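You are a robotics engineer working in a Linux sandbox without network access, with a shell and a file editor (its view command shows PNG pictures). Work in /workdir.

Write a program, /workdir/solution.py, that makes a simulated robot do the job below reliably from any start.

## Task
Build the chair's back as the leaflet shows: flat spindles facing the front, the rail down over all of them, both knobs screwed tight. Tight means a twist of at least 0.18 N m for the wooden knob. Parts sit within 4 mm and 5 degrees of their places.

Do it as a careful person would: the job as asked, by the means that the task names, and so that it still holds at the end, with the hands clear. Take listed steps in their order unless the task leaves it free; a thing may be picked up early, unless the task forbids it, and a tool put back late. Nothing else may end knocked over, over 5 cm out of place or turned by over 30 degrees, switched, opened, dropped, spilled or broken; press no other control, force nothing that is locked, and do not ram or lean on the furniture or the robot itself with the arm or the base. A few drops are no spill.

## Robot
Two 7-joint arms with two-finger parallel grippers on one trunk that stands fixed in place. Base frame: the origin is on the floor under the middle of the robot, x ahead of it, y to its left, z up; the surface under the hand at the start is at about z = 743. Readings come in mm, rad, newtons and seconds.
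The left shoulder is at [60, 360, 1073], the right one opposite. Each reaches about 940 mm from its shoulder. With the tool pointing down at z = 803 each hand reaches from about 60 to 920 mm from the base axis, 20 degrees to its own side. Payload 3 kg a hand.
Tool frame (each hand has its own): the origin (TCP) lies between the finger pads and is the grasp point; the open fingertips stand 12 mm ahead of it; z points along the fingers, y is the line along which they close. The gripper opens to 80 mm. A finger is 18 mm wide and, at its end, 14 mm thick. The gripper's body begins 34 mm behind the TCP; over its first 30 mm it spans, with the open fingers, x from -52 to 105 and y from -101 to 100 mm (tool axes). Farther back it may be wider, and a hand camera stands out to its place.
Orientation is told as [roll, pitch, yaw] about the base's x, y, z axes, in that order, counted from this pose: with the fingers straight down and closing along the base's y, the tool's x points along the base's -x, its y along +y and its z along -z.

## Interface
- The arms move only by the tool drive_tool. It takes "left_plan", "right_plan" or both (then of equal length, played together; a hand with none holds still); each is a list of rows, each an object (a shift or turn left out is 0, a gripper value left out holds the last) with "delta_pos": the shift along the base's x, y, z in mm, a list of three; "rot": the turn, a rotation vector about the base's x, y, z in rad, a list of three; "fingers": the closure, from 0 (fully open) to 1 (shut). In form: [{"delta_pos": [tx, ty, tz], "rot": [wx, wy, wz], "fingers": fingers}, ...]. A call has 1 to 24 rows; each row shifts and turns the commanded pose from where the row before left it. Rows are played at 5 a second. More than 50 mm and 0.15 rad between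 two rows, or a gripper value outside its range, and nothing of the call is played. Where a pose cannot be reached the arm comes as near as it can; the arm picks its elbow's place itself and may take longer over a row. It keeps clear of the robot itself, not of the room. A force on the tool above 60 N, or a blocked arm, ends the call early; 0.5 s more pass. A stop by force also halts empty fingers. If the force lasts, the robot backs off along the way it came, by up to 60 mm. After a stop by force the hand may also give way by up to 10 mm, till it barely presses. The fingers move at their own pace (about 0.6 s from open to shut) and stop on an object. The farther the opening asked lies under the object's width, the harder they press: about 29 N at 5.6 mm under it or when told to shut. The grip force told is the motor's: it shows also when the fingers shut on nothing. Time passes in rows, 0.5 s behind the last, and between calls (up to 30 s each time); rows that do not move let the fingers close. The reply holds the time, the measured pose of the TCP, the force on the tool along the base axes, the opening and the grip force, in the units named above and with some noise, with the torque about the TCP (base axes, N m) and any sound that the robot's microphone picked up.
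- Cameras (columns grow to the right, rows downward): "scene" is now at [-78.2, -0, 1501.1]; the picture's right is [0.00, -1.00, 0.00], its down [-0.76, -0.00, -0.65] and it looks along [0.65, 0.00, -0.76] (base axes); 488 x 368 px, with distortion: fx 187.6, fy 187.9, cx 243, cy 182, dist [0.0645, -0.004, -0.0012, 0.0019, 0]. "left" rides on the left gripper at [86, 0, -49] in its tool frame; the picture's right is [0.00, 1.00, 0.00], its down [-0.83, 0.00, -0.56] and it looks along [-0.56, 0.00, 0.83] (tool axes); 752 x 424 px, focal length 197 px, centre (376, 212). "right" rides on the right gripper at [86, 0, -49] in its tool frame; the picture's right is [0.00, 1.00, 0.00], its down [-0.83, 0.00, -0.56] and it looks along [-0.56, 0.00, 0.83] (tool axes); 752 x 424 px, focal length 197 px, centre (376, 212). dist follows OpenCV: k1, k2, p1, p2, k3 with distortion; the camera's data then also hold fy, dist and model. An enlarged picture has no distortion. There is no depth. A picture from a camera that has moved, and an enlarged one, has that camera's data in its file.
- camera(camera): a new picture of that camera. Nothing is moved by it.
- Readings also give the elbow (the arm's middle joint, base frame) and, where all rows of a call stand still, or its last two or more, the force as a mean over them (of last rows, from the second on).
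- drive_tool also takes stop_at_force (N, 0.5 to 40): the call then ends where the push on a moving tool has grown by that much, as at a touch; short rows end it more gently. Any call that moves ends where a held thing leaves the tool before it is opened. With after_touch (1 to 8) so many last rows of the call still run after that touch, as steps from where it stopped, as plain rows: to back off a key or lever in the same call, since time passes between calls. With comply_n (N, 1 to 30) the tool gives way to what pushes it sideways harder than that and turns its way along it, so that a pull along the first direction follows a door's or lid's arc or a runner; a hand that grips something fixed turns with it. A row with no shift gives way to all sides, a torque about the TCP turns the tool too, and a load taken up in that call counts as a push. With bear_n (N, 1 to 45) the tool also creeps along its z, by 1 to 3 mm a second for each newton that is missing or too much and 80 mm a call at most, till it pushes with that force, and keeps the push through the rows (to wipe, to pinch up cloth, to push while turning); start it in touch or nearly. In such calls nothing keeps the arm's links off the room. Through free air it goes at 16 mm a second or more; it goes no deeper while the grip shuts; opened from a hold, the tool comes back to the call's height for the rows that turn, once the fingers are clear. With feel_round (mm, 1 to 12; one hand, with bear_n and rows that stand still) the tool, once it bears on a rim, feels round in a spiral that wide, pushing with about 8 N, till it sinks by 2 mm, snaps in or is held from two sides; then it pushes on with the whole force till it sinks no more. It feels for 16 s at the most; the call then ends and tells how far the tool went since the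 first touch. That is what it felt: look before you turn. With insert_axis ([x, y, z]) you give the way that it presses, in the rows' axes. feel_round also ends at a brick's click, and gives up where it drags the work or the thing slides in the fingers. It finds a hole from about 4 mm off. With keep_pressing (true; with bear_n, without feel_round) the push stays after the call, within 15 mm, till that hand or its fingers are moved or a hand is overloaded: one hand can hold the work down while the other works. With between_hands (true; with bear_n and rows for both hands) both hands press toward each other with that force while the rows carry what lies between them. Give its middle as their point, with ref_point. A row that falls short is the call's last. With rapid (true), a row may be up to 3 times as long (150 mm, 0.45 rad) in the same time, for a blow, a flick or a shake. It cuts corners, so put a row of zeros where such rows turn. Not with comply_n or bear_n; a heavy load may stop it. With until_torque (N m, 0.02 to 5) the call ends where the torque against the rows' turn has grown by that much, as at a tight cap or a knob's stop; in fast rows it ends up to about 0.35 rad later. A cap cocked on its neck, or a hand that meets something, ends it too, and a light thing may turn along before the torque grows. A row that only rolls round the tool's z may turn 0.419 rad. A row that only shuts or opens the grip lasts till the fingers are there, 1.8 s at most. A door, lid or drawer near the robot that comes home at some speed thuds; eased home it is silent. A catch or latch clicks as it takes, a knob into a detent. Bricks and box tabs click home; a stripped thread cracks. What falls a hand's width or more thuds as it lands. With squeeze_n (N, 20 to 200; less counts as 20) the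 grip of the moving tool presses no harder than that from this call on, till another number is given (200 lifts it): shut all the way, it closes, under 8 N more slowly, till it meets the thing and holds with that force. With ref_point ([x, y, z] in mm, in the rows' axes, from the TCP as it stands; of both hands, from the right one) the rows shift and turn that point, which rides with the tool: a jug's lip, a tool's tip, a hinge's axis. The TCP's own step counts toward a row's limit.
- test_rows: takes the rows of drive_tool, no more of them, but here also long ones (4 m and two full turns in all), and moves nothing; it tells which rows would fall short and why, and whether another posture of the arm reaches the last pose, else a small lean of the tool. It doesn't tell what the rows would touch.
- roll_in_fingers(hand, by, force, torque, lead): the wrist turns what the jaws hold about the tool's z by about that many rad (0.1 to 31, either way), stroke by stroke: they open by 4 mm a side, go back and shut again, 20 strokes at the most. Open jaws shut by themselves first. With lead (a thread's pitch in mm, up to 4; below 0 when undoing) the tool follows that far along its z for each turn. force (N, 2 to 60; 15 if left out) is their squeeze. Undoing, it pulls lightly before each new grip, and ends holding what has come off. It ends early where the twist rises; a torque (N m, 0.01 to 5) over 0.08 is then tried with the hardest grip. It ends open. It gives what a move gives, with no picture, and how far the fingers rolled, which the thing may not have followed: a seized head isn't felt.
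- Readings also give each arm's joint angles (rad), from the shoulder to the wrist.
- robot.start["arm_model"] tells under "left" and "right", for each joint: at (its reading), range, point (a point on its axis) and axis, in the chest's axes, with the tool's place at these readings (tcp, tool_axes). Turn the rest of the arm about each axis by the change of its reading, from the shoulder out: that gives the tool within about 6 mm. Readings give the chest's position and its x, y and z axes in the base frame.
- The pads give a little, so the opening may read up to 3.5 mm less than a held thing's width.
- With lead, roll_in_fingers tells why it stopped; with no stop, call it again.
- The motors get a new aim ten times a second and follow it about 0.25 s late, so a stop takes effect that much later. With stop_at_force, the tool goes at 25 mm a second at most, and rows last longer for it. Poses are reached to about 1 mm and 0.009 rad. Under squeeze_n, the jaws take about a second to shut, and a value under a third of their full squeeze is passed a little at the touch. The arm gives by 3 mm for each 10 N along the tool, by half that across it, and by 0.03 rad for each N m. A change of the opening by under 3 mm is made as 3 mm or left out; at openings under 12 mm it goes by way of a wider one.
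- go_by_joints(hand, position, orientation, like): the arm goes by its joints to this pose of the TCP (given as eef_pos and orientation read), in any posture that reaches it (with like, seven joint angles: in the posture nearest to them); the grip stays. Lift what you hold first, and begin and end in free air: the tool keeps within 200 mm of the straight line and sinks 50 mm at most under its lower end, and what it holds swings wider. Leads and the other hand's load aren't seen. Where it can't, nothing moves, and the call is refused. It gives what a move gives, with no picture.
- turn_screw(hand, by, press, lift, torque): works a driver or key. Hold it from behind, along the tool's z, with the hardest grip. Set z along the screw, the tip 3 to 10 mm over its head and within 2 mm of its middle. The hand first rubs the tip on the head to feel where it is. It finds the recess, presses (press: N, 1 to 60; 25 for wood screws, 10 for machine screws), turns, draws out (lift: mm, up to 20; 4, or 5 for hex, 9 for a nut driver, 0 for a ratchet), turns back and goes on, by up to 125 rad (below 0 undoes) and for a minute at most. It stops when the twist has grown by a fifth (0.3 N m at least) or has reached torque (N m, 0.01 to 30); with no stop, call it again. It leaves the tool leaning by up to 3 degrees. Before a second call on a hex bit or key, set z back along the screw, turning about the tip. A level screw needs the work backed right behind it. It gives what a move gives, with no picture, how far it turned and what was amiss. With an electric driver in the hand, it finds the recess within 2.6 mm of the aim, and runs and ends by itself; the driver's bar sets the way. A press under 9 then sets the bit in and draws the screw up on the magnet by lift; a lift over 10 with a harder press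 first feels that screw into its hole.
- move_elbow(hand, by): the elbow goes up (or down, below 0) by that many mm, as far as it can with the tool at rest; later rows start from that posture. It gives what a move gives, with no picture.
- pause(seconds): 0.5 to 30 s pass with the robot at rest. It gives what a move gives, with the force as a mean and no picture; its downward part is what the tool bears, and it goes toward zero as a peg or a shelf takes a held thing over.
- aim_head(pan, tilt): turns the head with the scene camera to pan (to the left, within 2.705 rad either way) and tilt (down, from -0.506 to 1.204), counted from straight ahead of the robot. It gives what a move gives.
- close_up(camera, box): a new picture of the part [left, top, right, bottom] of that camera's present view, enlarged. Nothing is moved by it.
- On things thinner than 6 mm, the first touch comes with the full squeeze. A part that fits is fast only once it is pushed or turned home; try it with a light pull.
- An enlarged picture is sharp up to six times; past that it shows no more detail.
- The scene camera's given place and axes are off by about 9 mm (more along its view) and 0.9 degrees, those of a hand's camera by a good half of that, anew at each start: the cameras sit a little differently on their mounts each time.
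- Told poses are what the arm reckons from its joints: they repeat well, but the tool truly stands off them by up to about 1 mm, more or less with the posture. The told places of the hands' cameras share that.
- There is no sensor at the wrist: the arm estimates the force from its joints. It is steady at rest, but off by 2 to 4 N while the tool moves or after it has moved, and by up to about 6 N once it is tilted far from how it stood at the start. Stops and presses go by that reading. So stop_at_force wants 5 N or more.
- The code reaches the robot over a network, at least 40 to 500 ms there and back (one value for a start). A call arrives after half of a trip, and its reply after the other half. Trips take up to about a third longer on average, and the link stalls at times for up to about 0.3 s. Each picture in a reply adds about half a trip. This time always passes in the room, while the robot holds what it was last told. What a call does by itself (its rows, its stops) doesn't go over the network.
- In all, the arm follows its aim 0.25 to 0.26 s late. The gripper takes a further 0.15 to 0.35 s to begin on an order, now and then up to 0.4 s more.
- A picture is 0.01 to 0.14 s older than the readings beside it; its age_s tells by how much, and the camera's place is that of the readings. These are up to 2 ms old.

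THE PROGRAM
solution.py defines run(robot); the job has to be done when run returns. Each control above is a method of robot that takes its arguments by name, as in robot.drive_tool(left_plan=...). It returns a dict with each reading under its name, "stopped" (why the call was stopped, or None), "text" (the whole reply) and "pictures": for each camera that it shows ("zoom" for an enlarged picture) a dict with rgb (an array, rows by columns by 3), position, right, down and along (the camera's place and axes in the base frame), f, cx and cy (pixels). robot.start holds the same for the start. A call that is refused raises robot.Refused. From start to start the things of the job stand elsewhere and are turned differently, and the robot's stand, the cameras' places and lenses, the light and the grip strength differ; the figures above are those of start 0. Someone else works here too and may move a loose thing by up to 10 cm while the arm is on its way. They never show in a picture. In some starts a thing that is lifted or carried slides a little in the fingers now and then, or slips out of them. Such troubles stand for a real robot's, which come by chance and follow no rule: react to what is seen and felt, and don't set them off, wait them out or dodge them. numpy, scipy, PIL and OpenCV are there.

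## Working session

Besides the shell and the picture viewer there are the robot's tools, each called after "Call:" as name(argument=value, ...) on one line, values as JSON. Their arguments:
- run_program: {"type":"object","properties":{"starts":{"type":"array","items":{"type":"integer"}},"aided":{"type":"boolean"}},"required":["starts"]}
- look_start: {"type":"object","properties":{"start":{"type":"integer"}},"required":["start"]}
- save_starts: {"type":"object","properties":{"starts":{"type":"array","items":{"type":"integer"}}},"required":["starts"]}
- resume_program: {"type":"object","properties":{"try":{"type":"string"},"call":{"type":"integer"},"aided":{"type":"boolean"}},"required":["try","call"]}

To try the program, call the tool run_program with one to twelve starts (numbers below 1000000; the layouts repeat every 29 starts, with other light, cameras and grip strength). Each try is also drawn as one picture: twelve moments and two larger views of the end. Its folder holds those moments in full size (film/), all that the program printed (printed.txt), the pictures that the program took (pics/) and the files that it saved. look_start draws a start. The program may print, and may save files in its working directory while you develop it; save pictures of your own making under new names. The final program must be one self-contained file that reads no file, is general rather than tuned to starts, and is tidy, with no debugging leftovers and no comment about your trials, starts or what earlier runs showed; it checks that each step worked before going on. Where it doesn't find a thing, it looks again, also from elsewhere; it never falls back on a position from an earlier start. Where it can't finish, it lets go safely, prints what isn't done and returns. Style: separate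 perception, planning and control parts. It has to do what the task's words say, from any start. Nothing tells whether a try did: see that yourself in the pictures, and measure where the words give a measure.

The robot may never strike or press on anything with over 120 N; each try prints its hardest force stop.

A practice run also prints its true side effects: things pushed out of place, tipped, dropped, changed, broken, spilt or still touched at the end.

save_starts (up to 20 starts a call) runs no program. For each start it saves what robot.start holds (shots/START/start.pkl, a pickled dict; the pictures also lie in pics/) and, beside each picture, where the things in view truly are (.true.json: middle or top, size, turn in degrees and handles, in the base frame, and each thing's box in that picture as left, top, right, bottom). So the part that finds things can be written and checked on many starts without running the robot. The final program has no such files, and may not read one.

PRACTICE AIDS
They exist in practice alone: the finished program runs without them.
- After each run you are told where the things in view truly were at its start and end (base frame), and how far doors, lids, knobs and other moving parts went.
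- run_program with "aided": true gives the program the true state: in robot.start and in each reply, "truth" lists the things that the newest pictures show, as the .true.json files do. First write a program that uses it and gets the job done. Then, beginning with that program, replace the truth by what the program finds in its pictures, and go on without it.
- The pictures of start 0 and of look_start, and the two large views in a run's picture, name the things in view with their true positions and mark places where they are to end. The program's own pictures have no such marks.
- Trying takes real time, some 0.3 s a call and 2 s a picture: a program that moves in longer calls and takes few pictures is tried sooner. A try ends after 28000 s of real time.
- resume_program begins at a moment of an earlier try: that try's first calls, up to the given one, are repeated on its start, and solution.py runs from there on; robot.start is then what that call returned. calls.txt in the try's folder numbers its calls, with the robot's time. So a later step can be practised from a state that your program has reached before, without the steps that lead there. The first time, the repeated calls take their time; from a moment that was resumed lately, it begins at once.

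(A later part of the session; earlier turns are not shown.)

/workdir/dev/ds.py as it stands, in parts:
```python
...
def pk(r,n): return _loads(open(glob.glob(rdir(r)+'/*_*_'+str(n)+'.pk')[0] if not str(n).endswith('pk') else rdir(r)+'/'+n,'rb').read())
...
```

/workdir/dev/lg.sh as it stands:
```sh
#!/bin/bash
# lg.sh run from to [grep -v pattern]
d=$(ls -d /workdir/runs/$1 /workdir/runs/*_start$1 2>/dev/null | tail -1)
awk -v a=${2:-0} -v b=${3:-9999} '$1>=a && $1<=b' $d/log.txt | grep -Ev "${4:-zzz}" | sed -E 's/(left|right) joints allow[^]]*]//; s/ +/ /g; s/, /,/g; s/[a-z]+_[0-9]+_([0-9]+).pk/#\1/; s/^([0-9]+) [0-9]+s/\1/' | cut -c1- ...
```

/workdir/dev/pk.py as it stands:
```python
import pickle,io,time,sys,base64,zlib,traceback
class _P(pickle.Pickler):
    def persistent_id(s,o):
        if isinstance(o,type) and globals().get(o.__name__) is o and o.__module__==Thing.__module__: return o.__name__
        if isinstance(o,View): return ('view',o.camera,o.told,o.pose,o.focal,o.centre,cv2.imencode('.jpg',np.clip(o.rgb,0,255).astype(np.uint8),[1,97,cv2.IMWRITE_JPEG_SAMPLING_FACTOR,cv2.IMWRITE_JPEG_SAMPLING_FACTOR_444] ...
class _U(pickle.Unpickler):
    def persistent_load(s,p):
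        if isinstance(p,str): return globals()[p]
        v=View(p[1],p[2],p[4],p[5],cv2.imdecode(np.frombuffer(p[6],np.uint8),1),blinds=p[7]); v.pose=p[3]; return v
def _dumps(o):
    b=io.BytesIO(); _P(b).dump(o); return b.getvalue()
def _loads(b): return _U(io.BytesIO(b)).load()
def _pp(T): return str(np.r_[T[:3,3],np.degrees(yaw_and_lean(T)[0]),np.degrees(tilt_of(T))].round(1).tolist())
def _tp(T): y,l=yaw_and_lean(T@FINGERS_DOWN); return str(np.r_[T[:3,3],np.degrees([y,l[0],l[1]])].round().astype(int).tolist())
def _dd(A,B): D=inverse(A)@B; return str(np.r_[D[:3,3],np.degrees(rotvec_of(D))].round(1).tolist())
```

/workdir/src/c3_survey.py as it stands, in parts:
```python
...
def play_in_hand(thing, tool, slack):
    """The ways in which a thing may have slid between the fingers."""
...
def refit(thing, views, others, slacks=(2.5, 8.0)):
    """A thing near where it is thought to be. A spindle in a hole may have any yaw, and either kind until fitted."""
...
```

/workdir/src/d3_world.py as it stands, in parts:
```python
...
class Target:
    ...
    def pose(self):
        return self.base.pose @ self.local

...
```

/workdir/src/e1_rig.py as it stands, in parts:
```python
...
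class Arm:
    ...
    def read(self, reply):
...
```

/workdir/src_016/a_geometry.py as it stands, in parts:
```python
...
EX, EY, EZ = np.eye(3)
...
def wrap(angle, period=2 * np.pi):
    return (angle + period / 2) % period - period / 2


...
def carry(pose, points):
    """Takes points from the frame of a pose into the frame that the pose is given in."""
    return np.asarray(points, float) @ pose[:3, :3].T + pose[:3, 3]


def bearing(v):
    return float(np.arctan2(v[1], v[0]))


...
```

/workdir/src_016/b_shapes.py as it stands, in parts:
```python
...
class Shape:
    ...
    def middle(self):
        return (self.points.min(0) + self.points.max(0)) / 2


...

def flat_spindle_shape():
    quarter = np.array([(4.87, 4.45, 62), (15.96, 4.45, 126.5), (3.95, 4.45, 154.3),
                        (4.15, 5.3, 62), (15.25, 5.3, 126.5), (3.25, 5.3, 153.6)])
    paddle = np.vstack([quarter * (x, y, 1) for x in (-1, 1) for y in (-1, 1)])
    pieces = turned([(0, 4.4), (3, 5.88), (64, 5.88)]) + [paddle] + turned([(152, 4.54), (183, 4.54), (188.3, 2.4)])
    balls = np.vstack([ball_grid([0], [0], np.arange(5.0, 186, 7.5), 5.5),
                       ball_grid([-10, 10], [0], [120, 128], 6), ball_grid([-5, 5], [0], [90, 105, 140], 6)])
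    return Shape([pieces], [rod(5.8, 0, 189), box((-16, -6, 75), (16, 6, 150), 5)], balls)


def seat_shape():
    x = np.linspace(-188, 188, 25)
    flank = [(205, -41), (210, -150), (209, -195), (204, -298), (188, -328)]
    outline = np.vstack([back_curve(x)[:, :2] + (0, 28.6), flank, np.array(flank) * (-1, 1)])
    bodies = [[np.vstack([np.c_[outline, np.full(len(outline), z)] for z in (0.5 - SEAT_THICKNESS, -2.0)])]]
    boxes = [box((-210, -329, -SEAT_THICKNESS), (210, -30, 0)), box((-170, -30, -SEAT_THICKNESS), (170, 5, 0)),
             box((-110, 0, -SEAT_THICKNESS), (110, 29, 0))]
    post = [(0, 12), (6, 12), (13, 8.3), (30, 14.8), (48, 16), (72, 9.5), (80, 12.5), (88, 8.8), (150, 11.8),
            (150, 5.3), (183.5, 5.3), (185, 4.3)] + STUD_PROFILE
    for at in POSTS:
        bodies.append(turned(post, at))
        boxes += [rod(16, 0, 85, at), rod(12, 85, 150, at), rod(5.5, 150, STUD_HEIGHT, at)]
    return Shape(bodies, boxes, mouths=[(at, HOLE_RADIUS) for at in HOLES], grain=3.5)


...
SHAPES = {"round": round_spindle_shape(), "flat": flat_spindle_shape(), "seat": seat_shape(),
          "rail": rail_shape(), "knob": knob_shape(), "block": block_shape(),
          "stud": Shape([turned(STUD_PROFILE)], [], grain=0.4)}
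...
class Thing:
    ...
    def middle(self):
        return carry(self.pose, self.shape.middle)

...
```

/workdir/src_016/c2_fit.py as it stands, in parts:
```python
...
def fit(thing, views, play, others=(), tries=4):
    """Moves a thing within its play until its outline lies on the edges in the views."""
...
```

Call:
run_program(starts=[4,23,12,2,6,10,11,26], aided=true)

```text
start 4: the program ran to its end; ended at 997 s after 636 calls; force stops 0; side effects: none; picture: runs/020_start4/film.png
truly, at the start (base frame, mm): chair seat middle [467.0, -48.0, 854.0], turned -94.0 degrees; round spindle middle [317.0, -307.0, 841.0], turned -99.0 degrees; flat spindle middle [506.0, -336.0, 841.0], turned -123.0 degrees; round spindle middle [364.0, -314.0, 841.0], turned -99.0 degrees; flat spindle middle [554.0, -343.0, 841.0], turned -99.0 degrees; round spindle middle [412.0, -321.0, 841.0], turned -99.0 degrees; flat spindle middle [694.0, -346.0, 743.0], turned -5.0 degrees; round spindle middle [459.0, -328.0, 841.0], turned -99.0 degrees; top rail middle [567.0, 248.0, 755.0], turned -8.0 degrees; wooden knob middle [360.0, 364.0, 751.0], turned 165.0 degrees; wooden knob middle [595.0, 371.0, 751.0], turned -106.0 degrees; spindle block middle [459.0, -328.0, 754.0], turned -9.0 degrees; leaflet middle [898.0, 328.0, 870.0], turned -96.0 degrees
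truly, at the end (base frame, mm): chair seat middle [467.0, -46.0, 854.0], turned -93.0 degrees; round spindle middle [603.0, 78.0, 841.0], turned -78.0 degrees; flat spindle middle [617.0, -55.0, 841.0], turned -92.0 degrees; round spindle middle [617.0, -11.0, 841.0], turned -78.0 degrees; flat spindle middle [602.0, -142.0, 841.0], turned -92.0 degrees; round spindle middle [612.0, -98.0, 841.0], turned -93.0 degrees; flat spindle middle [612.0, 34.0, 841.0], turned 88.0 degrees; round spindle middle [587.0, -185.0, 841.0], turned -93.0 degrees; top rail middle [590.0, -53.0, 940.0], turned -93.0 degrees; wooden knob middle [566.0, -230.0, 972.0], turned -17.0 degrees; wooden knob middle [587.0, 125.0, 972.0], turned -121.0 degrees
The chair's back is built.

start 23: the program ran to its end; ended at 778 s after 481 calls; force stops 0; side effects: none; picture: runs/020_start23/film.png
truly, at the start (base frame, mm): chair seat middle [534.0, -135.0, 864.0], turned 93.0 degrees; round spindle middle [376.0, -432.0, 852.0], turned -94.0 degrees; flat spindle middle [568.0, -447.0, 852.0], turned -118.0 degrees; round spindle middle [424.0, -436.0, 852.0], turned -94.0 degrees; flat spindle middle [616.0, -451.0, 852.0], turned -94.0 degrees; round spindle middle [472.0, -440.0, 852.0], turned -94.0 degrees; flat spindle middle [855.0, -315.0, 753.0], turned 23.0 degrees; round spindle middle [520.0, -444.0, 852.0], turned -94.0 degrees; top rail middle [592.0, 157.0, 765.0], turned -2.0 degrees; wooden knob middle [409.0, 260.0, 761.0], turned -115.0 degrees; wooden knob middle [613.0, 240.0, 761.0], turned -87.0 degrees; spindle block middle [520.0, -444.0, 765.0], turned -4.0 degrees; leaflet middle [918.0, 233.0, 880.0], turned -89.0 degrees
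truly, at the end (base frame, mm): chair seat middle [535.0, -135.0, 864.0], turned 93.0 degrees; round spindle middle [400.0, -11.0, 852.0], turned -86.0 degrees; flat spindle middle [401.0, -232.0, 852.0], turned -84.0 degrees; round spindle middle [416.0, -275.0, 852.0], turned -75.0 degrees; flat spindle middle [385.0, -144.0, 852.0], turned -88.0 degrees; round spindle middle [390.0, -188.0, 852.0], turned -71.0 degrees; flat spindle middle [390.0, -56.0, 852.0], turned -80.0 degrees; round spindle middle [385.0, -101.0, 852.0], turned -75.0 degrees; top rail middle [413.0, -143.0, 950.0], turned 93.0 degrees; wooden knob middle [416.0, 36.0, 982.0], turned -149.0 degrees; wooden knob middle [437.0, -320.0, 982.0], turned -114.0 degrees
The chair's back is built.

start 12: the program ran to its end; ended at 838 s after 566 calls; force stops 0; side effects: none; picture: runs/020_start12/film.png
truly, at the start (base frame, mm): chair seat middle [448.0, -39.0, 858.0], turned 90.0 degrees; round spindle middle [283.0, -321.0, 846.0], turned -86.0 degrees; flat spindle middle [474.0, -308.0, 846.0], turned -110.0 degrees; round spindle middle [331.0, -317.0, 846.0], turned -86.0 degrees; flat spindle middle [522.0, -305.0, 846.0], turned -86.0 degrees; round spindle middle [379.0, -314.0, 846.0], turned -86.0 degrees; flat spindle middle [634.0, -304.0, 747.0], turned 170.0 degrees; round spindle middle [427.0, -311.0, 846.0], turned -86.0 degrees; top rail middle [430.0, 237.0, 759.0], turned 2.0 degrees; wooden knob middle [374.0, 369.0, 755.0], turned -90.0 degrees; wooden knob middle [491.0, 413.0, 755.0], turned -25.0 degrees; leaflet middle [793.0, 367.0, 874.0], turned -89.0 degrees; spindle block middle [427.0, -311.0, 759.0], turned 4.0 degrees
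truly, at the end (base frame, mm): chair seat middle [447.0, -39.0, 858.0], turned 89.0 degrees; round spindle middle [321.0, 94.0, 846.0], turned -15.0 degrees; flat spindle middle [297.0, -38.0, 846.0], turned -93.0 degrees; round spindle middle [300.0, 6.0, 846.0], turned -76.0 degrees; flat spindle middle [306.0, -126.0, 846.0], turned -89.0 degrees; round spindle middle [318.0, -170.0, 846.0], turned -75.0 degrees; flat spindle middle [308.0, 50.0, 846.0], turned -92.0 degrees; round spindle middle [299.0, -82.0, 846.0], turned -76.0 degrees; top rail middle [324.0, -38.0, 944.0], turned 89.0 degrees; wooden knob middle [336.0, -216.0, 976.0], turned -162.0 degrees; wooden knob middle [340.0, 140.0, 976.0], turned -73.0 degrees
Looking again: the top rail has slipped out of the left hand.
The chair's back is built.

start 2: the program ran to its end; ended at 943 s after 580 calls; force stops 0; side effects: none; picture: runs/020_start2/film.png
truly, at the start (base frame, mm): chair seat middle [425.0, -68.0, 849.0], turned -4.0 degrees; round spindle middle [252.0, -364.0, 837.0], turned -91.0 degrees; flat spindle middle [444.0, -367.0, 837.0], turned -115.0 degrees; round spindle middle [300.0, -365.0, 837.0], turned -91.0 degrees; flat spindle middle [492.0, -367.0, 837.0], turned -91.0 degrees; round spindle middle [348.0, -365.0, 837.0], turned -91.0 degrees; flat spindle middle [625.0, -449.0, 738.0], turned -64.0 degrees; round spindle middle [396.0, -366.0, 837.0], turned -91.0 degrees; top rail middle [418.0, 201.0, 750.0], turned -3.0 degrees; wooden knob middle [331.0, 290.0, 746.0], turned 40.0 degrees; wooden knob middle [504.0, 350.0, 746.0], turned -85.0 degrees; spindle block middle [396.0, -366.0, 750.0], turned -1.0 degrees; leaflet middle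 [801.0, 345.0, 865.0], turned -90.0 degrees
truly, at the end (base frame, mm): chair seat middle [423.0, -66.0, 849.0], turned -4.0 degrees; round spindle middle [478.0, 78.0, 837.0], turned -124.0 degrees; flat spindle middle [346.0, 80.0, 837.0], turned -3.0 degrees; round spindle middle [390.0, 84.0, 837.0], turned -79.0 degrees; flat spindle middle [521.0, 67.0, 837.0], turned -6.0 degrees; round spindle middle [301.0, 70.0, 837.0], turned -34.0 degrees; flat spindle middle [434.0, 83.0, 837.0], turned 178.0 degrees; round spindle middle [564.0, 51.0, 837.0], turned -34.0 degrees; top rail middle [432.0, 56.0, 935.0], turned -4.0 degrees; wooden knob middle [254.0, 55.0, 967.0], turned 12.0 degrees; wooden knob middle [609.0, 30.0, 967.0], turned -108.0 degrees
Looking again: the flat spindle has slipped out of the left hand.
The chair's back is built.

start 6: the program ran to its end; ended at 1003 s after 599 calls; force stops 0; side effects: none; picture: runs/020_start6/film.png
truly, at the start (base frame, mm): chair seat middle [573.0, 116.0, 865.0], turned -176.0 degrees; round spindle middle [357.0, -203.0, 853.0], turned -96.0 degrees; flat spindle middle [548.0, -223.0, 853.0], turned -120.0 degrees; round spindle middle [405.0, -208.0, 853.0], turned -96.0 degrees; flat spindle middle [596.0, -228.0, 853.0], turned -96.0 degrees; round spindle middle [453.0, -213.0, 853.0], turned -96.0 degrees; flat spindle middle [761.0, -190.0, 754.0], turned 27.0 degrees; round spindle middle [500.0, -218.0, 853.0], turned -96.0 degrees; top rail middle [469.0, 370.0, 766.0], turned 10.0 degrees; wooden knob middle [383.0, 459.0, 762.0], turned 6.0 degrees; wooden knob middle [481.0, 485.0, 762.0], turned -84.0 degrees; spindle block middle [500.0, -218.0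, 766.0], turned -6.0 degrees
truly, at the end (base frame, mm): chair seat middle [572.0, 116.0, 865.0], turned -176.0 degrees; round spindle middle [713.0, -3.0, 853.0], turned -100.0 degrees; flat spindle middle [583.0, -34.0, 853.0], turned -176.0 degrees; round spindle middle [449.0, -20.0, 853.0], turned -132.0 degrees; flat spindle middle [494.0, -30.0, 853.0], turned -178.0 degrees; round spindle middle [626.0, -29.0, 853.0], turned -101.0 degrees; flat spindle middle [670.0, -18.0, 853.0], turned -175.0 degrees; round spindle middle [539.0, -35.0, 853.0], turned -101.0 degrees; top rail middle [581.0, -7.0, 951.0], turned -176.0 degrees; wooden knob middle [757.0, 19.0, 983.0], turned -9.0 degrees; wooden knob middle [402.0, -5.0, 983.0], turned -124.0 degrees
Looking again: the flat spindle has slipped out of the right hand.
Looking again: the flat spindle has slipped out of the right hand.
The chair's back is built.

start 10: the program ran to its end; ended at 1138 s after 647 calls; force stops 0; side effects: none; picture: runs/020_start10/film.png
truly, at the start (base frame, mm): chair seat middle [606.0, 68.0, 866.0], turned 178.0 degrees; round spindle middle [388.0, -210.0, 854.0], turned -91.0 degrees; flat spindle middle [580.0, -214.0, 854.0], turned -115.0 degrees; round spindle middle [436.0, -211.0, 854.0], turned -91.0 degrees; flat spindle middle [628.0, -216.0, 854.0], turned -91.0 degrees; round spindle middle [484.0, -212.0, 854.0], turned -91.0 degrees; flat spindle middle [770.0, -276.0, 755.0], turned -5.0 degrees; round spindle middle [532.0, -213.0, 854.0], turned -91.0 degrees; top rail middle [622.0, 336.0, 767.0], turned -6.0 degrees; wooden knob middle [510.0, 453.0, 763.0], turned 150.0 degrees; wooden knob middle [630.0,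 470.0, 763.0], turned -89.0 degrees; spindle block middle [532.0, -213.0, 767.0], turned -1.0 degrees
truly, at the end (base frame, mm): chair seat middle [606.0, 67.0, 866.0], turned 178.0 degrees; round spindle middle [733.0, -65.0, 854.0], turned -32.0 degrees; flat spindle middle [513.0, -69.0, 854.0], turned 177.0 degrees; round spindle middle [469.0, -55.0, 854.0], turned -122.0 degrees; flat spindle middle [689.0, -76.0, 854.0], turned 178.0 degrees; round spindle middle [644.0, -82.0, 854.0], turned -107.0 degrees; flat spindle middle [600.0, -83.0, 854.0], turned 180.0 degrees; round spindle middle [557.0, -79.0, 854.0], turned -107.0 degrees; top rail middle [601.0, -55.0, 952.0], turned 178.0 degrees; wooden knob middle [424.0, -35.0, 984.0], turned 112.0 degrees; wooden knob middle [780.0, -48.0, 984.0], turned -114.0 degrees
The chair's back is built.

start 11: the program ran to its end; ended at 731 s after 453 calls; force stops 0; side effects: none; picture: runs/020_start11/film.png
truly, at the start (base frame, mm): chair seat middle [484.0, -150.0, 855.0], turned -98.0 degrees; round spindle middle [340.0, -452.0, 843.0], turned -93.0 degrees; flat spindle middle [532.0, -463.0, 843.0], turned -117.0 degrees; round spindle middle [388.0, -455.0, 843.0], turned -93.0 degrees; flat spindle middle [580.0, -466.0, 843.0], turned -93.0 degrees; round spindle middle [436.0, -458.0, 843.0], turned -93.0 degrees; flat spindle middle [758.0, -418.0, 745.0], turned 41.0 degrees; round spindle middle [484.0, -460.0, 843.0], turned -93.0 degrees; top rail middle [532.0, 137.0, 757.0], turned -3.0 degrees; wooden knob middle [427.0, 243.0, 753.0], turned 29.0 degrees; wooden knob middle [625.0, 249.0, 753.0], turned -63.0 degrees; spindle block middle [484.0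, -460.0, 756.0], turned -3.0 degrees
truly, at the end (base frame, mm): chair seat middle [480.0, -148.0, 855.0], turned -98.0 degrees; round spindle middle [626.0, -36.0, 843.0], turned -113.0 degrees; flat spindle middle [629.0, -170.0, 843.0], turned -97.0 degrees; round spindle middle [633.0, -126.0, 843.0], turned -68.0 degrees; flat spindle middle [606.0, -256.0, 843.0], turned -98.0 degrees; round spindle middle [620.0, -213.0, 843.0], turned -84.0 degrees; flat spindle middle [632.0, -82.0, 843.0], turned 86.0 degrees; round spindle middle [587.0, -297.0, 843.0], turned -84.0 degrees; top rail middle [602.0, -166.0, 942.0], turned -98.0 degrees; wooden knob middle [562.0, -340.0, 974.0], turned -25.0 degrees; wooden knob middle [614.0, 12.0, 974.0], turned -108.0 degrees
The chair's back is built.

start 26: the program ran to its end; ended at 789 s after 476 calls; force stops 0; side effects: none; picture: runs/020_start26/film.png
truly, at the start (base frame, mm): chair seat middle [597.0, -72.0, 855.0], turned 174.0 degrees; round spindle middle [328.0, -322.0, 843.0], turned -88.0 degrees; flat spindle middle [520.0, -314.0, 843.0], turned -112.0 degrees; round spindle middle [376.0, -320.0, 843.0], turned -88.0 degrees; flat spindle middle [568.0, -312.0, 843.0], turned -88.0 degrees; round spindle middle [424.0, -318.0, 843.0], turned -88.0 degrees; flat spindle middle [711.0, -391.0, 744.0], turned 91.0 degrees; round spindle middle [472.0, -316.0, 843.0], turned -88.0 degrees; top rail middle [573.0, 224.0, 756.0], turned -13.0 degrees; wooden knob middle [439.0, 375.0, 752.0], turned -177.0 degrees; wooden knob middle [496.0, 333.0, 752.0], turned -68.0 degrees; spindle block middle [472.0, -316.0, 756.0], turned 2.0 degrees
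truly, at the end (base frame, mm): chair seat middle [596.0, -73.0, 855.0], turned 173.0 degrees; round spindle middle [713.0, -215.0, 843.0], turned 174.0 degrees; flat spindle middle [667.0, -222.0, 843.0], turned 174.0 degrees; round spindle middle [623.0, -224.0, 843.0], turned -97.0 degrees; flat spindle middle [579.0, -222.0, 843.0], turned -6.0 degrees; round spindle middle [450.0, -184.0, 843.0], turned -111.0 degrees; flat spindle middle [493.0, -202.0, 843.0], turned 172.0 degrees; round spindle middle [536.0, -214.0, 843.0], turned -96.0 degrees; top rail middle [582.0, -195.0, 941.0], turned 173.0 degrees; wooden knob middle [760.0, -202.0, 973.0], turned 160.0 degrees; wooden knob middle [407.0, -160.0, 973.0], turned -113.0 degrees
The chair's back is built.
```

```bash
cd /workdir; for s in 23 11; do echo "== $s"; grep -E " true |TAKE|PUT|SCREW|locate flat|lower rail|bear" runs/020_start$s/log.txt | sed -E 's/ +/ /g; s/, /,/g; s/[a-z]+_[0-9]+_([0-9]+).pk/#\1/; s/^([0-9]+) [0-9]+s/\1/; s/True//' | awk '/PUT/{p=1} p' | cut -c1-120; done
```

```text
== 23
76 PUT left flat fitted 5 [391,-56,937,-57,0,0] 936.5
78 true f479,-12:-179.0
81 true f391,-54:-84.0
82 true f391,-55:-84.0
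83 true f391,-55:-83.0
87 true f390,-56:-88.0
91 true f390,-55:-87.0
92 true f389,-55:-87.0
94 true f390,-56:-87.0
96 locate flat  0.92/94 [-0.4,-0.2,0.0,-0.0,0.0,0.9] #10
96 TAKE right flat standing block 2 [569,-447,935,30,0,0] at 177 w 9.0
104 locate flat  0.91/92 [-1.4,1.1,-0.3,-0.1,0.3,0.0] #12
108 PUT right flat fitted 1 [401,-232,935,63,0,0] 935.4
109 true f400,-233:-86.0
110 true f400,-232:-86.0
114 true f399,-232:-86.0
116 true f399,-231:-86.0
117 true f400,-231:-86.0
119 locate flat  0.91/92 [-0.3,0.2,-0.5,0.3,0.3,-0.5] #15
119 TAKE right flat standing block 1 [615,-452,936,49,0,0] at 177 w 9.0
122 locate flat  0.91/93 [-1.4,2.1,-0.4,0.4,0.2,4.1] #17
126 true f615,-452:-94.0
126 PUT right flat fitted 3 [386,-144,936,63,0,0] 936.2
127 true f384,-144:-85.0
128 true f385,-144:-85.0
130 true f383,-144:-85.0
132 true f385,-143:-85.0
135 locate flat  0.91/92 [0.1,-0.2,-0.6,0.3,0.3,-0.0] #20
135 TAKE right round standing block 5 [424,-438,935,56,0,0] at 177 w 9.1
142 PUT right round fitted 0 [416,-274,936,78,0,0] 936.4
151 TAKE right round standing block 4 [473,-440,934,41,0,0] at 177 w 9.1
158 PUT right round fitted 2 [390,-188,936,63,0,0] 936.4
167 TAKE right round standing block 3 [521,-443,934,41,0,0] at 177 w 9.1
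174 PUT right round fitted 4 [386,-100,936,63,0,0] 936.3
183 TAKE right round standing block 6 [378,-432,933,101,0,-16] at 177 w 9.1
192 PUT right round fitted 6 [401,-10,936,108,0,-16] 936.2
203 TAKE right flat standing seat 1 [400,-231,935,63,0,0] at 177 w 9.0
206 locate flat  0.92/92 [0.4,0.2,-0.1,0.0,-0.0,0.7] #41
206 TAKE right flat standing seat 3 [385,-144,935,63,0,0] at 177 w 9.0
209 locate flat  0.91/91 [0.0,0.4,-0.0,-0.0,-0.1,1.4] #42
209 TAKE right flat standing seat 5 [391,-54,936,64,0,0] at 177 w 9.0
212 locate flat  0.89/88 [1.3,-0.2,0.1,0.2,0.2,-2.0] #43
212 TAKE left rail loose None None [595,184,772,178,0,0] at 23 w 26.0
222 PUT left rail fitted 0 [386,-143,956,-87,0,0] 955.5
231 true f389,-56:-87.0
231 lower rail  [-0.4,0.0,-0.5,-0.6,-0.1,-0.0]
261 TAKE left knob loose None None [411,260,767,-75,0,0] at 18 w 30.0
272 PUT left knob fitted 1 [416,35,995,-87,0,0] 994.7
273 true w416,37:-127.0
274 true w416,36:-127.0
276 true w415,37:-127.0
277 true w415,36:-127.0
278 true w415,36:-126.0
281 SCREW left [416,35,994,-87,0,0] 1.9
288 true c535,-135:93.0 w415,36:15.0
292 true w415,36:157.0
296 true w415,36:-61.0
300 true w415,36:81.0
303 true c535,-136:93.0
304 true w415,36:-137.0
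308 true w415,36:5.0
312 true w415,36:147.0
316 true w415,36:-40.0
317 true w415,36:-71.0
318 true w415,36:-72.0
321 true w415,36:101.0
322 true w415,36:70.0
326 true w415,36:-117.0
327 true c536,-135:93.0 f401,-231:-84.0 f386,-143:-89.0 f391,-55:-80.0 w417,37:-134.0
330 true f386,-143:-88.0 f390,-55:-80.0 w416,37:-133.0
331 true w416,37:-143.0
334 true c535,-134:93.0 f385,-143:-88.0
335 true w416,37:-149.0
365 TAKE left knob loose None None [614,240,768,-75,0,-16] at 19 w 30.0
376 PUT left knob fitted 0 [439,-319,995,-87,0,-16] 994.7
377 true w439,-313:-99.0
380 true w438,-318:-99.0
381 true w437,-319:-99.0
385 SCREW right [438,-319,994,51,0,0] 1.9
396 true f385,-144:-88.0 f390,-56:-80.0 w416,36:-149.0
397 true w437,-319:44.0
398 true w437,-319:43.0
401 true w437,-319:-175.0
405 true w437,-319:-33.0
406 true w437,-319:-34.0
409 true w437,-319:108.0
413 true w437,-319:-110.0
417 true w437,-319:32.0
421 true w437,-319:-155.0
422 true w437,-319:174.0
426 true w437,-319:-13.0
427 true w437,-319:-44.0
428 true w437,-319:-45.0
431 true w437,-319:129.0
432 true w437,-319:98.0
436 true w437,-319:-89.0
437 true w437,-319:-114.0
440 true f400,-231:-84.0
444 true f401,-232:-84.0 w437,-320:-114.0
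== 11
68 PUT left flat fitted 1 [633,-82,927,-128,0,0] 927.1
72 true f634,-82:85.0
74 true f633,-82:85.0
75 true f635,-82:81.0
84 true f635,-82:86.0
85 true f634,-82:86.0
88 locate flat  0.90/89 [-0.1,-0.2,-0.1,0.1,0.1,2.9] #12
88 TAKE right flat standing block 1 [577,-467,927,38,0,0] at 177 w 9.0
92 locate flat  0.92/91 [-0.7,0.7,-0.1,-0.0,-0.1,0.5] #14
95 true f579,-466:-94.0
96 PUT right flat fitted 5 [610,-256,928,37,0,0] 927.8
97 true f611,-255:-96.0
98 true f610,-256:-96.0
99 true f609,-256:-97.0
102 true f610,-256:-97.0
103 true f610,-256:-98.0
104 true f610,-255:-98.0
106 true f611,-256:-98.0
107 locate flat  0.91/93 [0.2,0.1,-0.2,0.1,0.1,-2.0] #17
107 TAKE right flat standing block 2 [529,-464,927,34,0,0] at 177 w 9.0
110 locate flat  0.92/90 [-1.5,0.8,-0.1,-0.0,0.2,-1.7] #19
113 true f531,-463:-117.0
114 true f531,-464:-117.0
114 PUT right flat fitted 3 [632,-170,926,52,0,0] 926.4
115 true f633,-170:-97.0
118 true f631,-171:-97.0
120 true f632,-170:-97.0
123 locate flat  0.92/93 [-0.2,0.1,-0.2,-0.0,0.1,-0.3] #22
123 TAKE right round standing block 3 [481,-463,926,42,0,0] at 177 w 9.1
130 PUT right round fitted 6 [591,-298,927,52,0,0] 926.7
139 TAKE right round standing block 4 [435,-458,925,41,0,0] at 177 w 9.1
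146 PUT right round fitted 4 [623,-214,927,52,0,0] 926.8
155 TAKE right round standing block 5 [387,-455,924,27,0,0] at 177 w 9.1
162 PUT right round fitted 2 [636,-127,927,52,0,0] 927.4
171 TAKE right round standing block 6 [339,-452,925,-18,0,16] at 177 w 9.1
178 PUT right round fitted 0 [627,-37,927,-38,0,16] 927.2
187 TAKE right flat standing seat 3 [631,-171,927,52,0,0] at 177 w 9.0
192 locate flat  0.91/90 [0.2,0.1,-0.2,0.0,0.1,-0.1] #43
192 TAKE right flat standing seat 1 [634,-82,927,55,0,0] at 177 w 9.0
195 locate flat  0.91/88 [-0.1,-0.1,-0.3,-0.1,-0.3,-0.8] #44
195 TAKE right flat standing seat 5 [608,-257,927,95,0,0] at 177 w 9.0
198 locate flat  0.89/91 [-0.0,0.3,-0.0,-0.3,0.0,2.1] #45
198 TAKE right rail loose None None [534,163,763,177,0,0] at 23 w 26.0
207 PUT right rail fitted 0 [631,-171,947,82,0,0] 947.4
214 true f634,-81:86.0
214 lower rail  [1.2,1.2,-2.6,0.2,-0.0,0.1]
244 TAKE left knob loose None None [624,249,758,-60,0,0] at 18 w 30.0
255 PUT left knob fitted 0 [615,11,986,-68,0,0] 985.6
256 true w614,10:-71.0
257 true w614,10:-72.0
259 true w615,12:-71.0
260 true w617,12:-71.0
261 true c483,-145:-98.0 f632,-165:-97.0 f610,-251:-97.0 f634,-77:86.0 w615,16:-72.0
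261 . bear feel inse l[615,17,986,-68,0,0] z985.8 o29.0 F[1,1,6] T0.06 the left tool went since the first touch: [-0.8,4
265 SCREW left [614,17,986,-77,0,0] 1.9
271 true f632,-165:-96.0 f634,-76:86.0 w615,17:-72.0
272 true w615,17:70.0
275 true f632,-164:-96.0 f611,-250:-97.0
276 true w615,17:-148.0
280 true w615,17:-6.0
284 true w615,17:136.0
288 true w615,17:-82.0
292 true w615,17:59.0
293 true w615,17:60.0
296 true w615,17:-158.0
297 true w615,17:-159.0
300 true w615,17:-17.0
303 true f634,-76:87.0
304 true w615,17:125.0
308 true w615,17:-62.0
309 true c483,-144:-98.0 f634,-75:87.0 w615,18:-82.0
310 true c483,-144:-97.0 w615,18:-81.0
312 true f633,-75:87.0 w614,18:-81.0
313 true w614,18:-90.0
314 true w614,18:-91.0
317 true f632,-163:-96.0 w614,18:-99.0
321 true w614,18:-107.0
347 TAKE right knob loose None None [427,242,758,90,0,0] at 18 w 30.0
358 PUT right knob fitted 1 [567,-335,985,68,0,0] 985.4
359 true w568,-334:7.0
362 true w568,-335:7.0
363 true w569,-335:7.0
364 true c481,-147:-98.0 f629,-168:-97.0 f607,-254:-98.0 f632,-79:86.0 w564,-339:6.0 w614,14:-108.0
364 . bear feel inse r[563,-340,985,67,0,0] z984.8 o28.8 F[-11,3,7] T-0.01 the right tool went since the first touch: [-
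368 SCREW right [563,-340,986,47,0,0] 1.9
374 true c481,-148:-98.0 f629,-169:-97.0 f632,-80:86.0 w563,-339:6.0 w614,13:-108.0
375 true w563,-339:148.0
378 true f607,-255:-98.0
379 true w563,-339:-70.0
382 true w563,-339:-71.0
383 true w563,-339:72.0
387 true w563,-339:-147.0
391 true w563,-339:-4.0
392 true w563,-339:-5.0
395 true w563,-339:137.0
396 true w563,-339:138.0
399 true w563,-339:-81.0
403 true w563,-339:61.0
407 true w563,-339:-126.0
408 true w563,-339:-157.0
409 true w563,-339:-158.0
412 true w563,-339:15.0
413 true c480,-148:-98.0 f629,-170:-97.0 f606,-255:-98.0 f632,-81:86.0 w563,-340:-9.0 w614,12:-108.0
414 true w562,-340:-9.0
416 true f606,-256:-98.0
417 true w562,-340:-17.0
418 true w562,-340:-18.0
421 true f632,-82:86.0 w562,-340:-25.0
```

```bash
cd /workdir && dev/lg.sh 020_start23 318 340 " true "; dev/lg.sh 020_start11 76 88 " true "; cat > dev/fy.py <<'E'
import re,sys,glob,numpy as np
for d in sys.argv[1:]:
    L=open(f'/workdir/runs/{d}/log.txt').read().split('\n'); F=[]; ph=''; 
    for l in L:
        m=re.search(r'(TAKE|PUT|SCREW) \w+ (\w*)',l)
        if m: ph=m[1][0]+m[2][:2]
        m=re.search(r'PUT \w+ flat fitted \d \[(-?\d+), (-?\d+)',l)
        if m: cur=np.array([int(m[1]),int(m[2])])
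        if 'lower flat True' in l and ph=='Pfl': F=[f for f in F if np.linalg.norm(f[0]-cur)>20]+[[cur,last,'%s:%d'%(l.split()[0],(last-seat+90)%180-90)]]
        if ' true ' in l:
            for k,x,y,a in re.findall(r'(\w)(-?\d+),(-?\d+):(-?\d+)',l):
                if k=='c': seat=int(a)
                if k=='f':
                    p=np.array([int(x),int(y)])
                    if ph=='Pfl' and 'cur' in globals() and np.linalg.norm(cur-p)<20: last=int(a)
                    for f in F:
                        if np.linalg.norm(f[0]-p)<20 and int(a)!=f[1]: f[2]+=' %s%s%+d'%(ph,l.split()[0] if abs(int(a)-f[1])>1 else '',(int(a)-f[1]+90)%180-90); f[1]=int(a); f[0]=p
    print(d,' | '.join(f[2]+' =%d'%((f[1]-seat+90)%180-90) for f in F))
E
python3 dev/fy.py 020_start{4,23,12,2,6,10,11,26}
```

```text
318 twist 3.80/0.02
323 twist 3.80/0.02
327 . rapi unti l[416,36,986,168,0,0] z986.2 o28.8 F[0,1,0] T-0.08 stopped in row 4 (left hand): the torque grew by the amount asked; the commanded pose is now the measured one
328 twist 3.73/-0.30
332 twist 0.16/0.37
336 twist 0.16/0.47
339 locate knob True 0.92/170 [0.6,0.5,-0.1,0.0,0.0,0.0] #53
77 locate seat True 0.78/363 [0.1,0.2,0.2,0.0,0.0,-0.1] #8
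78 inhand flat True 0.88/300 [0.1,-0.3,1.6,0.4,0.6,-3.5] 2 #9
81 locate seat True 0.78/304 [-0.1,-0.0,-0.1,0.0,0.0,-0.0] #10
82 inhand flat True 0.88/297 [-0.3,-0.1,0.0,0.0,0.0,-0.3] 2 #11
84 . stop l[635,-83,924,-128,0,0] z924.5 o9.0 F[0,0,8] T0.11 
84 lower flat True [0.3,-0.5,-1.1,0.2,-0.2,0.0]
85 . l[635,-83,924,-128,0,0] z924.4 o30.0 F[0,0,1] T0.11 
86 resync l [-0.3,-0.4,3.3,-0.1,0.0,-0.0]
88 locate flat True 0.90/89 [-0.1,-0.2,-0.1,0.1,0.1,2.9] #12
88 -> fitted [634.0,-81.5,750.7,85.0,0.1]
88 TAKE right flat standing block 1 [577,-467,927,38,0,0] at 177 w 9.0
020_start4 63:2 =1 | 96:2 =1 | 117:2 =1
020_start23 92:0 S327+7 =7 | 115:1 S327+2 =3 | 131:2 S327-4 S+1 =-1
020_start12 85:-2 =-1 | 128:0 S+1 =2 | 281:-2 Pfl-1 S+1 S-1 =-2
020_start2 142:2 =2 | 180:0 Pfl+1 =1 | 278:-2 =-2
020_start6 84:1 =1 | 137:0 Pkn+1 =1 | 207:-2 =-2
020_start10 81:1 S+1 S-1 =1 | 100:0 Pfl-1 =-1 | 116:-1 =-1
020_start11 84:4 S+1 Pkn-1 =4 | 103:0 Pkn+1 Pkn-1 =0 | 119:1 S+1 Pkn-1 =1
020_start26 82:-2 =-1 | 105:0 =1 | 121:0 =1
```

```bash
cd /workdir && cat > dev/fe.py <<'E'
exec(open('/workdir/dev/ds.py').read())
import re
def cases(runs):
    out=[]
    for d in runs:
        L=open(f'/workdir/runs/{d}/log.txt').read().split('\n'); T=[]
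        for l in L:
            if ' true ' in l: T+=[(int(x),int(y),int(a)) for x,y,a in re.findall(r'f(-?\d+),(-?\d+):(-?\d+)',l)]
            m=re.search(r'(locate|inhand) flat True.* (\w+_\d+_\d+.pk)',l)
            if m:
                D=pk(d,m[2]); th=D[0]
                if th.pose[2,2]<0.98 or abs(carry(inverse(D[2].seat.pose),th.middle)[1])>25 or th.middle[2]>1000: continue
                c=[t for t in T if np.hypot(t[0]-th.middle[0],t[1]-th.middle[1])<8]
                if c: out.append((d,m[2],D,c[-1][2]))
    return out
def est(D):
    th,vs,w=D[:3]
    if len(D)>3: return fit(th,vs,play_in_hand(th,D[3],2.0),w.things)
    return refit(th,vs,[t for t in w.things if t is not th])
if __name__=='__main__':
  R=[]
  for d,n,D,a in cases(sys.argv[1:]):
    f=est(D); e=np.degrees(wrap(bearing(f.thing.pose[:3,0])-np.radians(a),np.pi)); v=D[1][0]; u=v.eye-carry(f.thing.pose,126*EZ)
    R.append((len(D)>3,np.degrees(wrap(bearing(u)-np.radians(a),np.pi)),e,d[9:]+':'+n.split('_')[2][:-3],v.focal/np.linalg.norm(u)))
  for h in (0,1):
    print('hand' if h else 'stand',' '.join('%d/%.1f(%s)'%r[1:4] for r in sorted(R) if r[0]==h)); print(np.mean([r[4] for r in R if r[0]==h]),np.std([r[2] for r in R if r[0]==h]))
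E
python3 dev/fe.py 020_start{4,23,12,2,6,10,11,26}
```

```text
stand -49/-3.1(11:14) -47/-1.5(26:13) -46/-1.8(11:17) -45/-0.4(6:48) -43/-1.8(4:7) -42/-1.7(2:17) -37/-1.1(11:12) -35/0.0(10:8) -32/-1.4(11:43) -32/-1.5(2:12) -32/-1.9(11:44) -31/-1.1(4:13) -31/-1.2(11:22) -31/-1.0(12:13) -30/-1.6(4:39) -30/-2.1(2:44) -30/-0.6(12:18) -30/-1.5(2:43) -29/-0.1(23:42) -28/-0.5(23:41) -28/-1.6(23:20) -28/-1.3(2:22) -28/-1.2(4:18) -28/-0.8(6:8) -27/-1.2(23:15) -26/-0.8(23:43) -17/0.3(26:18) -16/0.8(12:41) -15/-0.5(4:40) -15/1.4(6:16) -15/0.9(12:49) 11/0.1(11:45) 13/0.3(12:48) 15/0.0(12:40) 15/0.5(4:41) 25/1.2(23:10) 27/0.4(26:40) 27/1.0(6:46) 27/1.3(12:39) 28/0.8(26:39) 28/0.8(12:8) 28/1.3(10:40) 28/1.5(10:39) 29/1.5(26:41) 29/1.9(2:45) 29/1.7(10:13) 30/1.2(10:41) 30/1.6(6:47) 30/1.6(12:44) 30/0.8(26:8) 32/1.7(12:47) 33/1.6(2:48) 36/1.1(6:25) 43/2.1(10:18)
6.119226783281693 1.3104270709885073
hand -47/-0.7(26:12) -47/-1.6(11:16) -43/-1.6(4:6) -41/-2.1(2:16) -35/0.7(11:7) -35/-2.4(11:9) -35/-1.4(10:7) -32/-2.1(2:11) -32/0.6(11:11) -31/-1.6(11:21) -31/-1.1(4:12) -30/-1.2(12:17) -30/-0.7(12:12) -29/-1.0(23:19) -28/-1.7(4:17) -28/-0.6(6:7) -28/-0.7(23:14) -26/-0.8(2:21) -17/-0.3(26:17) -15/0.5(6:15) 25/-0.1(23:9) 25/1.2(23:7) 28/0.4(10:12) 29/1.9(12:7) 30/0.9(26:7) 31/2.0(12:46) 32/1.7(2:47) 35/1.7(6:24) 43/1.1(10:17)
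4.487492651370623 1.2940121069266048
```

```bash
cd /workdir && cat > dev/h4.py <<'E'
__name__='x'
exec(open('/workdir/dev/fe.py').read())
Cs=cases(['020_start%d'%s for s in (4,23,12,2,6,10,11,26)])
src=open('src/b_shapes.py').read(); a=src.index('def flat_spindle_shape'); body=src[a:src.index('def seat_shape')]
for kx,ky in eval(sys.argv[1]):
    exec(body.replace('quarter * (x, y, 1)','quarter * (x*%f, y*%f, 1)'%(kx,ky))); SHAPES['flat']=flat_spindle_shape(); R=[]
    for d,n,D,a in Cs:
        f=est(D); e=np.degrees(wrap(bearing(f.thing.pose[:3,0])-np.radians(a),np.pi)); u=D[1][0].eye-carry(f.thing.pose,126*EZ); p=np.degrees(wrap(bearing(u)-np.radians(a),np.pi))
        R.append((len(D)>3,abs(p),e*np.sign(p),f.match))
    R=np.array(R)
    print(kx,ky,*['| rms %.2f m %.3f'%(np.sqrt((r[:,2]**2).mean()),r[:,3].mean())+''.join(' %.1f'%r[(r[:,1]>lo)&(r[:,1]<=hi),2].mean() for lo,hi in((0,20),(20,38),(38,60))) for r in (R[R[:,0]==0],R[R[:,0]==1])],flush=True)
E
export OMP_NUM_THREADS=1; (python3 dev/h4.py "[(.97,1),(.96,1),(.95,1)]" & python3 dev/h4.py "[(.96,1.02),(.95,1.02),(.94,1.04)]"; wait); grep -h resync runs/020_*/log.txt | wc -l; grep -h -B1 resync runs/020_start{11,26}/log.txt | grep -v "^--" | sed -E 's/ +/ /g; s/, /,/g' | cut -c1-70 | head -24; grep -h " J " runs/020_*/log.txt | awk '{print $6,$7,$8$9$10,$11,$12}' | shuf -n 14 --random-source=solution.py | tr '\n' ' '; grep -c " J " runs/020_*/log.txt | cut -d: -f2 | xargs; tail -qn1 runs/020_*/log.txt | awk '{print $(NF-2)}' | xargs; grep -h "LEANT\|leant" runs/020_*/log.txt
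```

```text
0.97 1 | rms 0.80 m 0.903 -0.6 0.4 0.9 | rms 0.90 m 0.904 -0.4 0.3 0.5
0.96 1.02 | rms 0.99 m 0.899 -0.2 0.8 1.1 | rms 1.07 m 0.902 0.1 0.7 0.8
0.95 1.02 | rms 0.82 m 0.893 -0.3 0.6 0.7 | rms 0.87 m 0.900 -0.1 0.5 0.4
0.96 1 | rms 0.71 m 0.898 -0.8 0.2 0.5 | rms 0.85 m 0.902 -0.6 0.1 0.1
0.94 1.04 | rms 1.09 m 0.889 0.2 1.0 1.0 | rms 1.03 m 0.895 0.4 0.8 0.7
0.95 1 | rms 0.69 m 0.892 -0.9 -0.1 0.0 | rms 0.86 m 0.897 -0.8 -0.2 -0.2
84
85 124s . l[635,-83,924,-128,0,0] z924.4 o30.0 F[0,0,1] T0.11 
86 125s resync l [-0.3,-0.4,3.3,-0.1,0.0,-0.0]
104 151s . r[608,-256,926,37,0,-1] z925.6 o29.8 F[-2,0,-2] T0.14 
105 152s resync r [-0.1,0.2,3.3,-0.2,-0.4,-0.0]
120 172s . r[632,-171,927,53,0,-1] z926.6 o30.0 F[-2,0,-1] T0.11 
121 173s resync r [0.1,0.1,3.3,0.1,0.0,0.0]
136 192s . r[592,-298,926,52,0,0] z925.5 o29.8 F[-2,0,-2] T0.07 
137 193s resync r [0.4,0.6,2.3,-0.1,0.1,-0.1]
168 232s . r[635,-128,924,52,0,-1] z924.4 o30.0 F[-1,0,-1] T-0.05 
169 234s resync r [0.3,0.0,3.9,-0.0,-0.1,-0.1]
184 253s . r[628,-36,926,-38,0,16] z925.5 o29.8 F[0,0,-1] T0.2 
185 254s resync r [-1.0,-0.0,3.0,-0.1,0.0,-0.0]
215 295s . r[632,-170,948,82,1,0] z947.6 o50.2 F[-1,0,-1] T0.22 
216 296s resync r [-1.3,1.6,1.1,-0.5,0.0,-0.0]
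246 332s J r j3 -0.8>-0.2 z1230 [-0.4,0.0,0.4] 
249 342s resync l [-1.6,0.5,-1.5,0.3,-0.1,-0.0]
262 374s . l[615,17,986,-68,0,0] z985.8 o51.0 F[3,-1,-1] T0.03 
263 375s resync l [0.3,-0.5,4.4,0.1,0.0,-0.0]
321 494s true w614,18:-107.0
322 495s resync l [-0.2,0.1,1.2,0.0,-0.0,1.1]
365 572s . r[564,-340,984,67,0,0] z983.8 o50.8 F[0,-1,-2] T0.06 
366 573s resync r [0.5,-2.8,4.0,0.0,0.0,0.0]
84 138s true f493,-201:172.0
84 138s resync l [-0.6,-0.1,2.7,0.0,0.0,-0.0]
-0.8>-0.3 z1230 [-0.1,0.3,0.0]   -0.9>-0.3 z1230 [0.2,-0.2,0.4]   -0.4>-0.1 z1120 [-0.5,0.3,0.0]   0.4>-0.0 z1250 [0.3,0.6,0.3]   0.5>0.1 z1250 [-0.2,0.4,0.2]   -0.3>-0.1 z1120 [0.0,0.0,0.0]   0.5>0.0 z1250 [0.3,0.2,0.1]   -0.8>-0.2 z1230 [-0.3,-0.2,-0.2]   0.4>0.4 z979 [-0.4,-0.1,-0.1]   -0.8>-0.2 z1230 [0.0,-0.4,-0.3]   -0.7>-0.3 z1230 [-0.2,0.0,0.0]   0.5>-0.0 z1250 [0.2,-0.3,0.4]   0.4>0.1 z962 [-0.2,0.1,0.1]   0.3>-0.0 z1250 [-0.4,0.2,0.2]   26 17 48 40 32 30 34 43
2374 1441 1446 1879 1483 1413 2164 1784
```

```bash
cd /workdir && dev/lg.sh 020_start11 255 270 " true "| cut -c1-150; dev/lg.sh 020_start11 358 368 " true " | cut -c1-150; grep -c "bear" runs/020_*/log.txt | xargs; for s in 4 23 12 2 6 10 11 26; do echo -n "== $s"; awk '/PUT.*knob/{f=1} f&&/true/&&/ w/{y0=$NF} /SCREW/{f=0; printf "\n  %s %s:",$4,y0; on=1} on&&/twist/{split($4,a,"/"); if(a[1]<0.3||a[2]>.15||st) printf " %s%s",st?"S":(a[1]>.3?"L":""),a[2]; st=0} on&&/stopped/{st=1} on&&/true/{for(i=4;i<=NF;i++) if(substr($i,1,3)==substr(y0,1,3)) y1=$i} on&&/locate knob/&&y1{printf "  %s",y1; y1=""; on=0}' runs/020_start$s/log.txt; echo; done
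```

```text
255 PUT left knob fitted 0 [615,11,986,-68,0,0] 985.6
258 stud True 0.90/102 [-0.9,0.3,0.0,0.0,0.0,0.0] #51
258 inhand knob True 0.85/116 [-1.0,-0.4,-0.7,-0.4,0.2,0.0] 1 #52
260 . stop l[616,12,990,-68,0,1] z990.5 o29.0 F[2,-1,0] T0.12 stopped in row 4 (left hand): the force on the tool changed by as much as was asked; the
261 . bear feel inse l[615,17,986,-68,0,0] z985.8 o29.0 F[1,1,6] T0.06 the left tool went since the first touch: [-0.8,4.6,0.0]
261 lower knob True [-1.6,4.1,-0.5,-0.3,-0.1,-0.2]
262 . l[615,17,986,-68,0,0] z985.8 o51.0 F[3,-1,-1] T0.03 
263 resync l [0.3,-0.5,4.4,0.1,0.0,-0.0]
265 locate knob True 0.92/167 [-1.5,4.5,0.2,0.0,0.0,0.0] #53
265 -> fitted [614.3,16.9,967.3,-7.8,0.0]
265 SCREW left [614,17,986,-77,0,0] 1.9
268 locate knob True 0.93/168 [0.1,0.3,0.3,0.0,0.0,-0.0] #54
269 . stop l[615,17,986,-77,0,0] z986.1 o42.0 F[1,-2,-1] T0.25 
358 PUT right knob fitted 1 [567,-335,985,68,0,0] 985.4
361 stud True 0.92/104 [0.6,-0.0,-0.0,0.0,0.0,-0.0] #58
361 inhand knob True 0.83/111 [-0.3,-0.6,0.1,0.0,0.3,-0.0] 1 #59
363 . stop r[568,-336,990,67,0,0] z989.7 o28.8 F[-1,0,-3] T0.14 stopped in row 4 (right hand): the force on the tool changed by as much as was asked; 
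364 . bear feel inse r[563,-340,985,67,0,0] z984.8 o28.8 F[-11,3,7] T-0.01 the right tool went since the first touch: [-4.4,-3.8,0.0]
364 lower knob True [-2.7,-5.6,-0.4,0.4,0.4,-0.7]
365 . r[564,-340,984,67,0,0] z983.8 o50.8 F[0,-1,-2] T0.06 
366 resync r [0.5,-2.8,4.0,0.0,0.0,0.0]
368 locate knob True 0.94/167 [-2.3,-5.2,0.3,0.0,0.0,0.0] #60
368 -> fitted [562.7,-340.0,967.2,-22.5,0.0]
368 SCREW right [563,-340,986,47,0,0] 1.9
runs/020_start10/log.txt:1 runs/020_start11/log.txt:2 runs/020_start12/log.txt:1 runs/020_start2/log.txt:1 runs/020_start23/log.txt:0 runs/020_start26/log.txt:1 runs/020_start4/log.txt:0 runs/020_start6/log.txt:2
== 4
  left w587,123:-110.0: L0.31 0.21 0.06 0.15 0.13 L0.25 L0.24 0.21 0.12 0.08 0.09 L0.16 0.09 0.15 0.17 0.16 0.20 0.06 0.16 0.17  w587,125:-121.0
  right w565,-230:1.0: S-0.15 0.27 0.12 0.15 0.20 L0.18 0.19 0.29 0.03 0.13 0.27 0.24 0.20 0.24 L0.16 0.20 0.22 0.11 0.35  w566,-230:-17.0
== 23
  left w415,36:-126.0: S-0.30 0.37 0.47  w416,37:-149.0
  right w437,-319:-99.0: S-0.38 0.38 0.33  w437,-320:-114.0
== 12
  left w341,140:-49.0: S-0.45 S-0.24 0.61 0.57  w341,142:-73.0
  right w341,141:-73.0: S-0.41 S-0.16 0.65  w340,139:-73.0
== 2
  left w610,28:-89.0: S-0.14 0.44 0.30  w610,30:-108.0
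  left w254,54:36.0: S-0.23 0.31 0.24 0.34 0.24 L0.29 L0.26 S-0.29 0.46 0.25  w254,55:12.0
== 6
  right w403,-5:-101.0: L0.23 S-0.27 0.29 0.17 0.42 0.32  w403,-5:-124.0
  left w758,19:10.0: S0.00 -0.02 0.02 -0.03 0.03 S-0.22 0.25 0.53  w757,19:-9.0
== 10
  right w424,-34:132.0: L0.18 S-0.42 0.31 0.35  w424,-35:111.0
  right w779,-48:-92.0: L0.17 S-0.21 0.20 0.21 0.36 0.23 L0.18 S-0.41 0.25 0.30 0.15 0.31 L0.16 0.25 0.27 0.30 0.24 S-0.35 0.25 0.22 0.25 0.33 S-0.47 0.20 0.22 0.19 0.21 S-0.36 0.25 0.24 0.26 0.11 L0.16 0.17 0.14 0.25 0.28  w779,-48:61.0
== 11
  left w615,16:-72.0: S0.21 -0.16 0.35 0.49  w614,18:-107.0
  right w614,14:-108.0: S0.05 0.19 0.59  w614,12:-108.0
== 26
  right w408,-159:-90.0: S-0.25 0.27 0.49  w407,-161:-113.0
  right w761,-201:176.0: S-0.15 0.40 0.48  w760,-202:160.0
```

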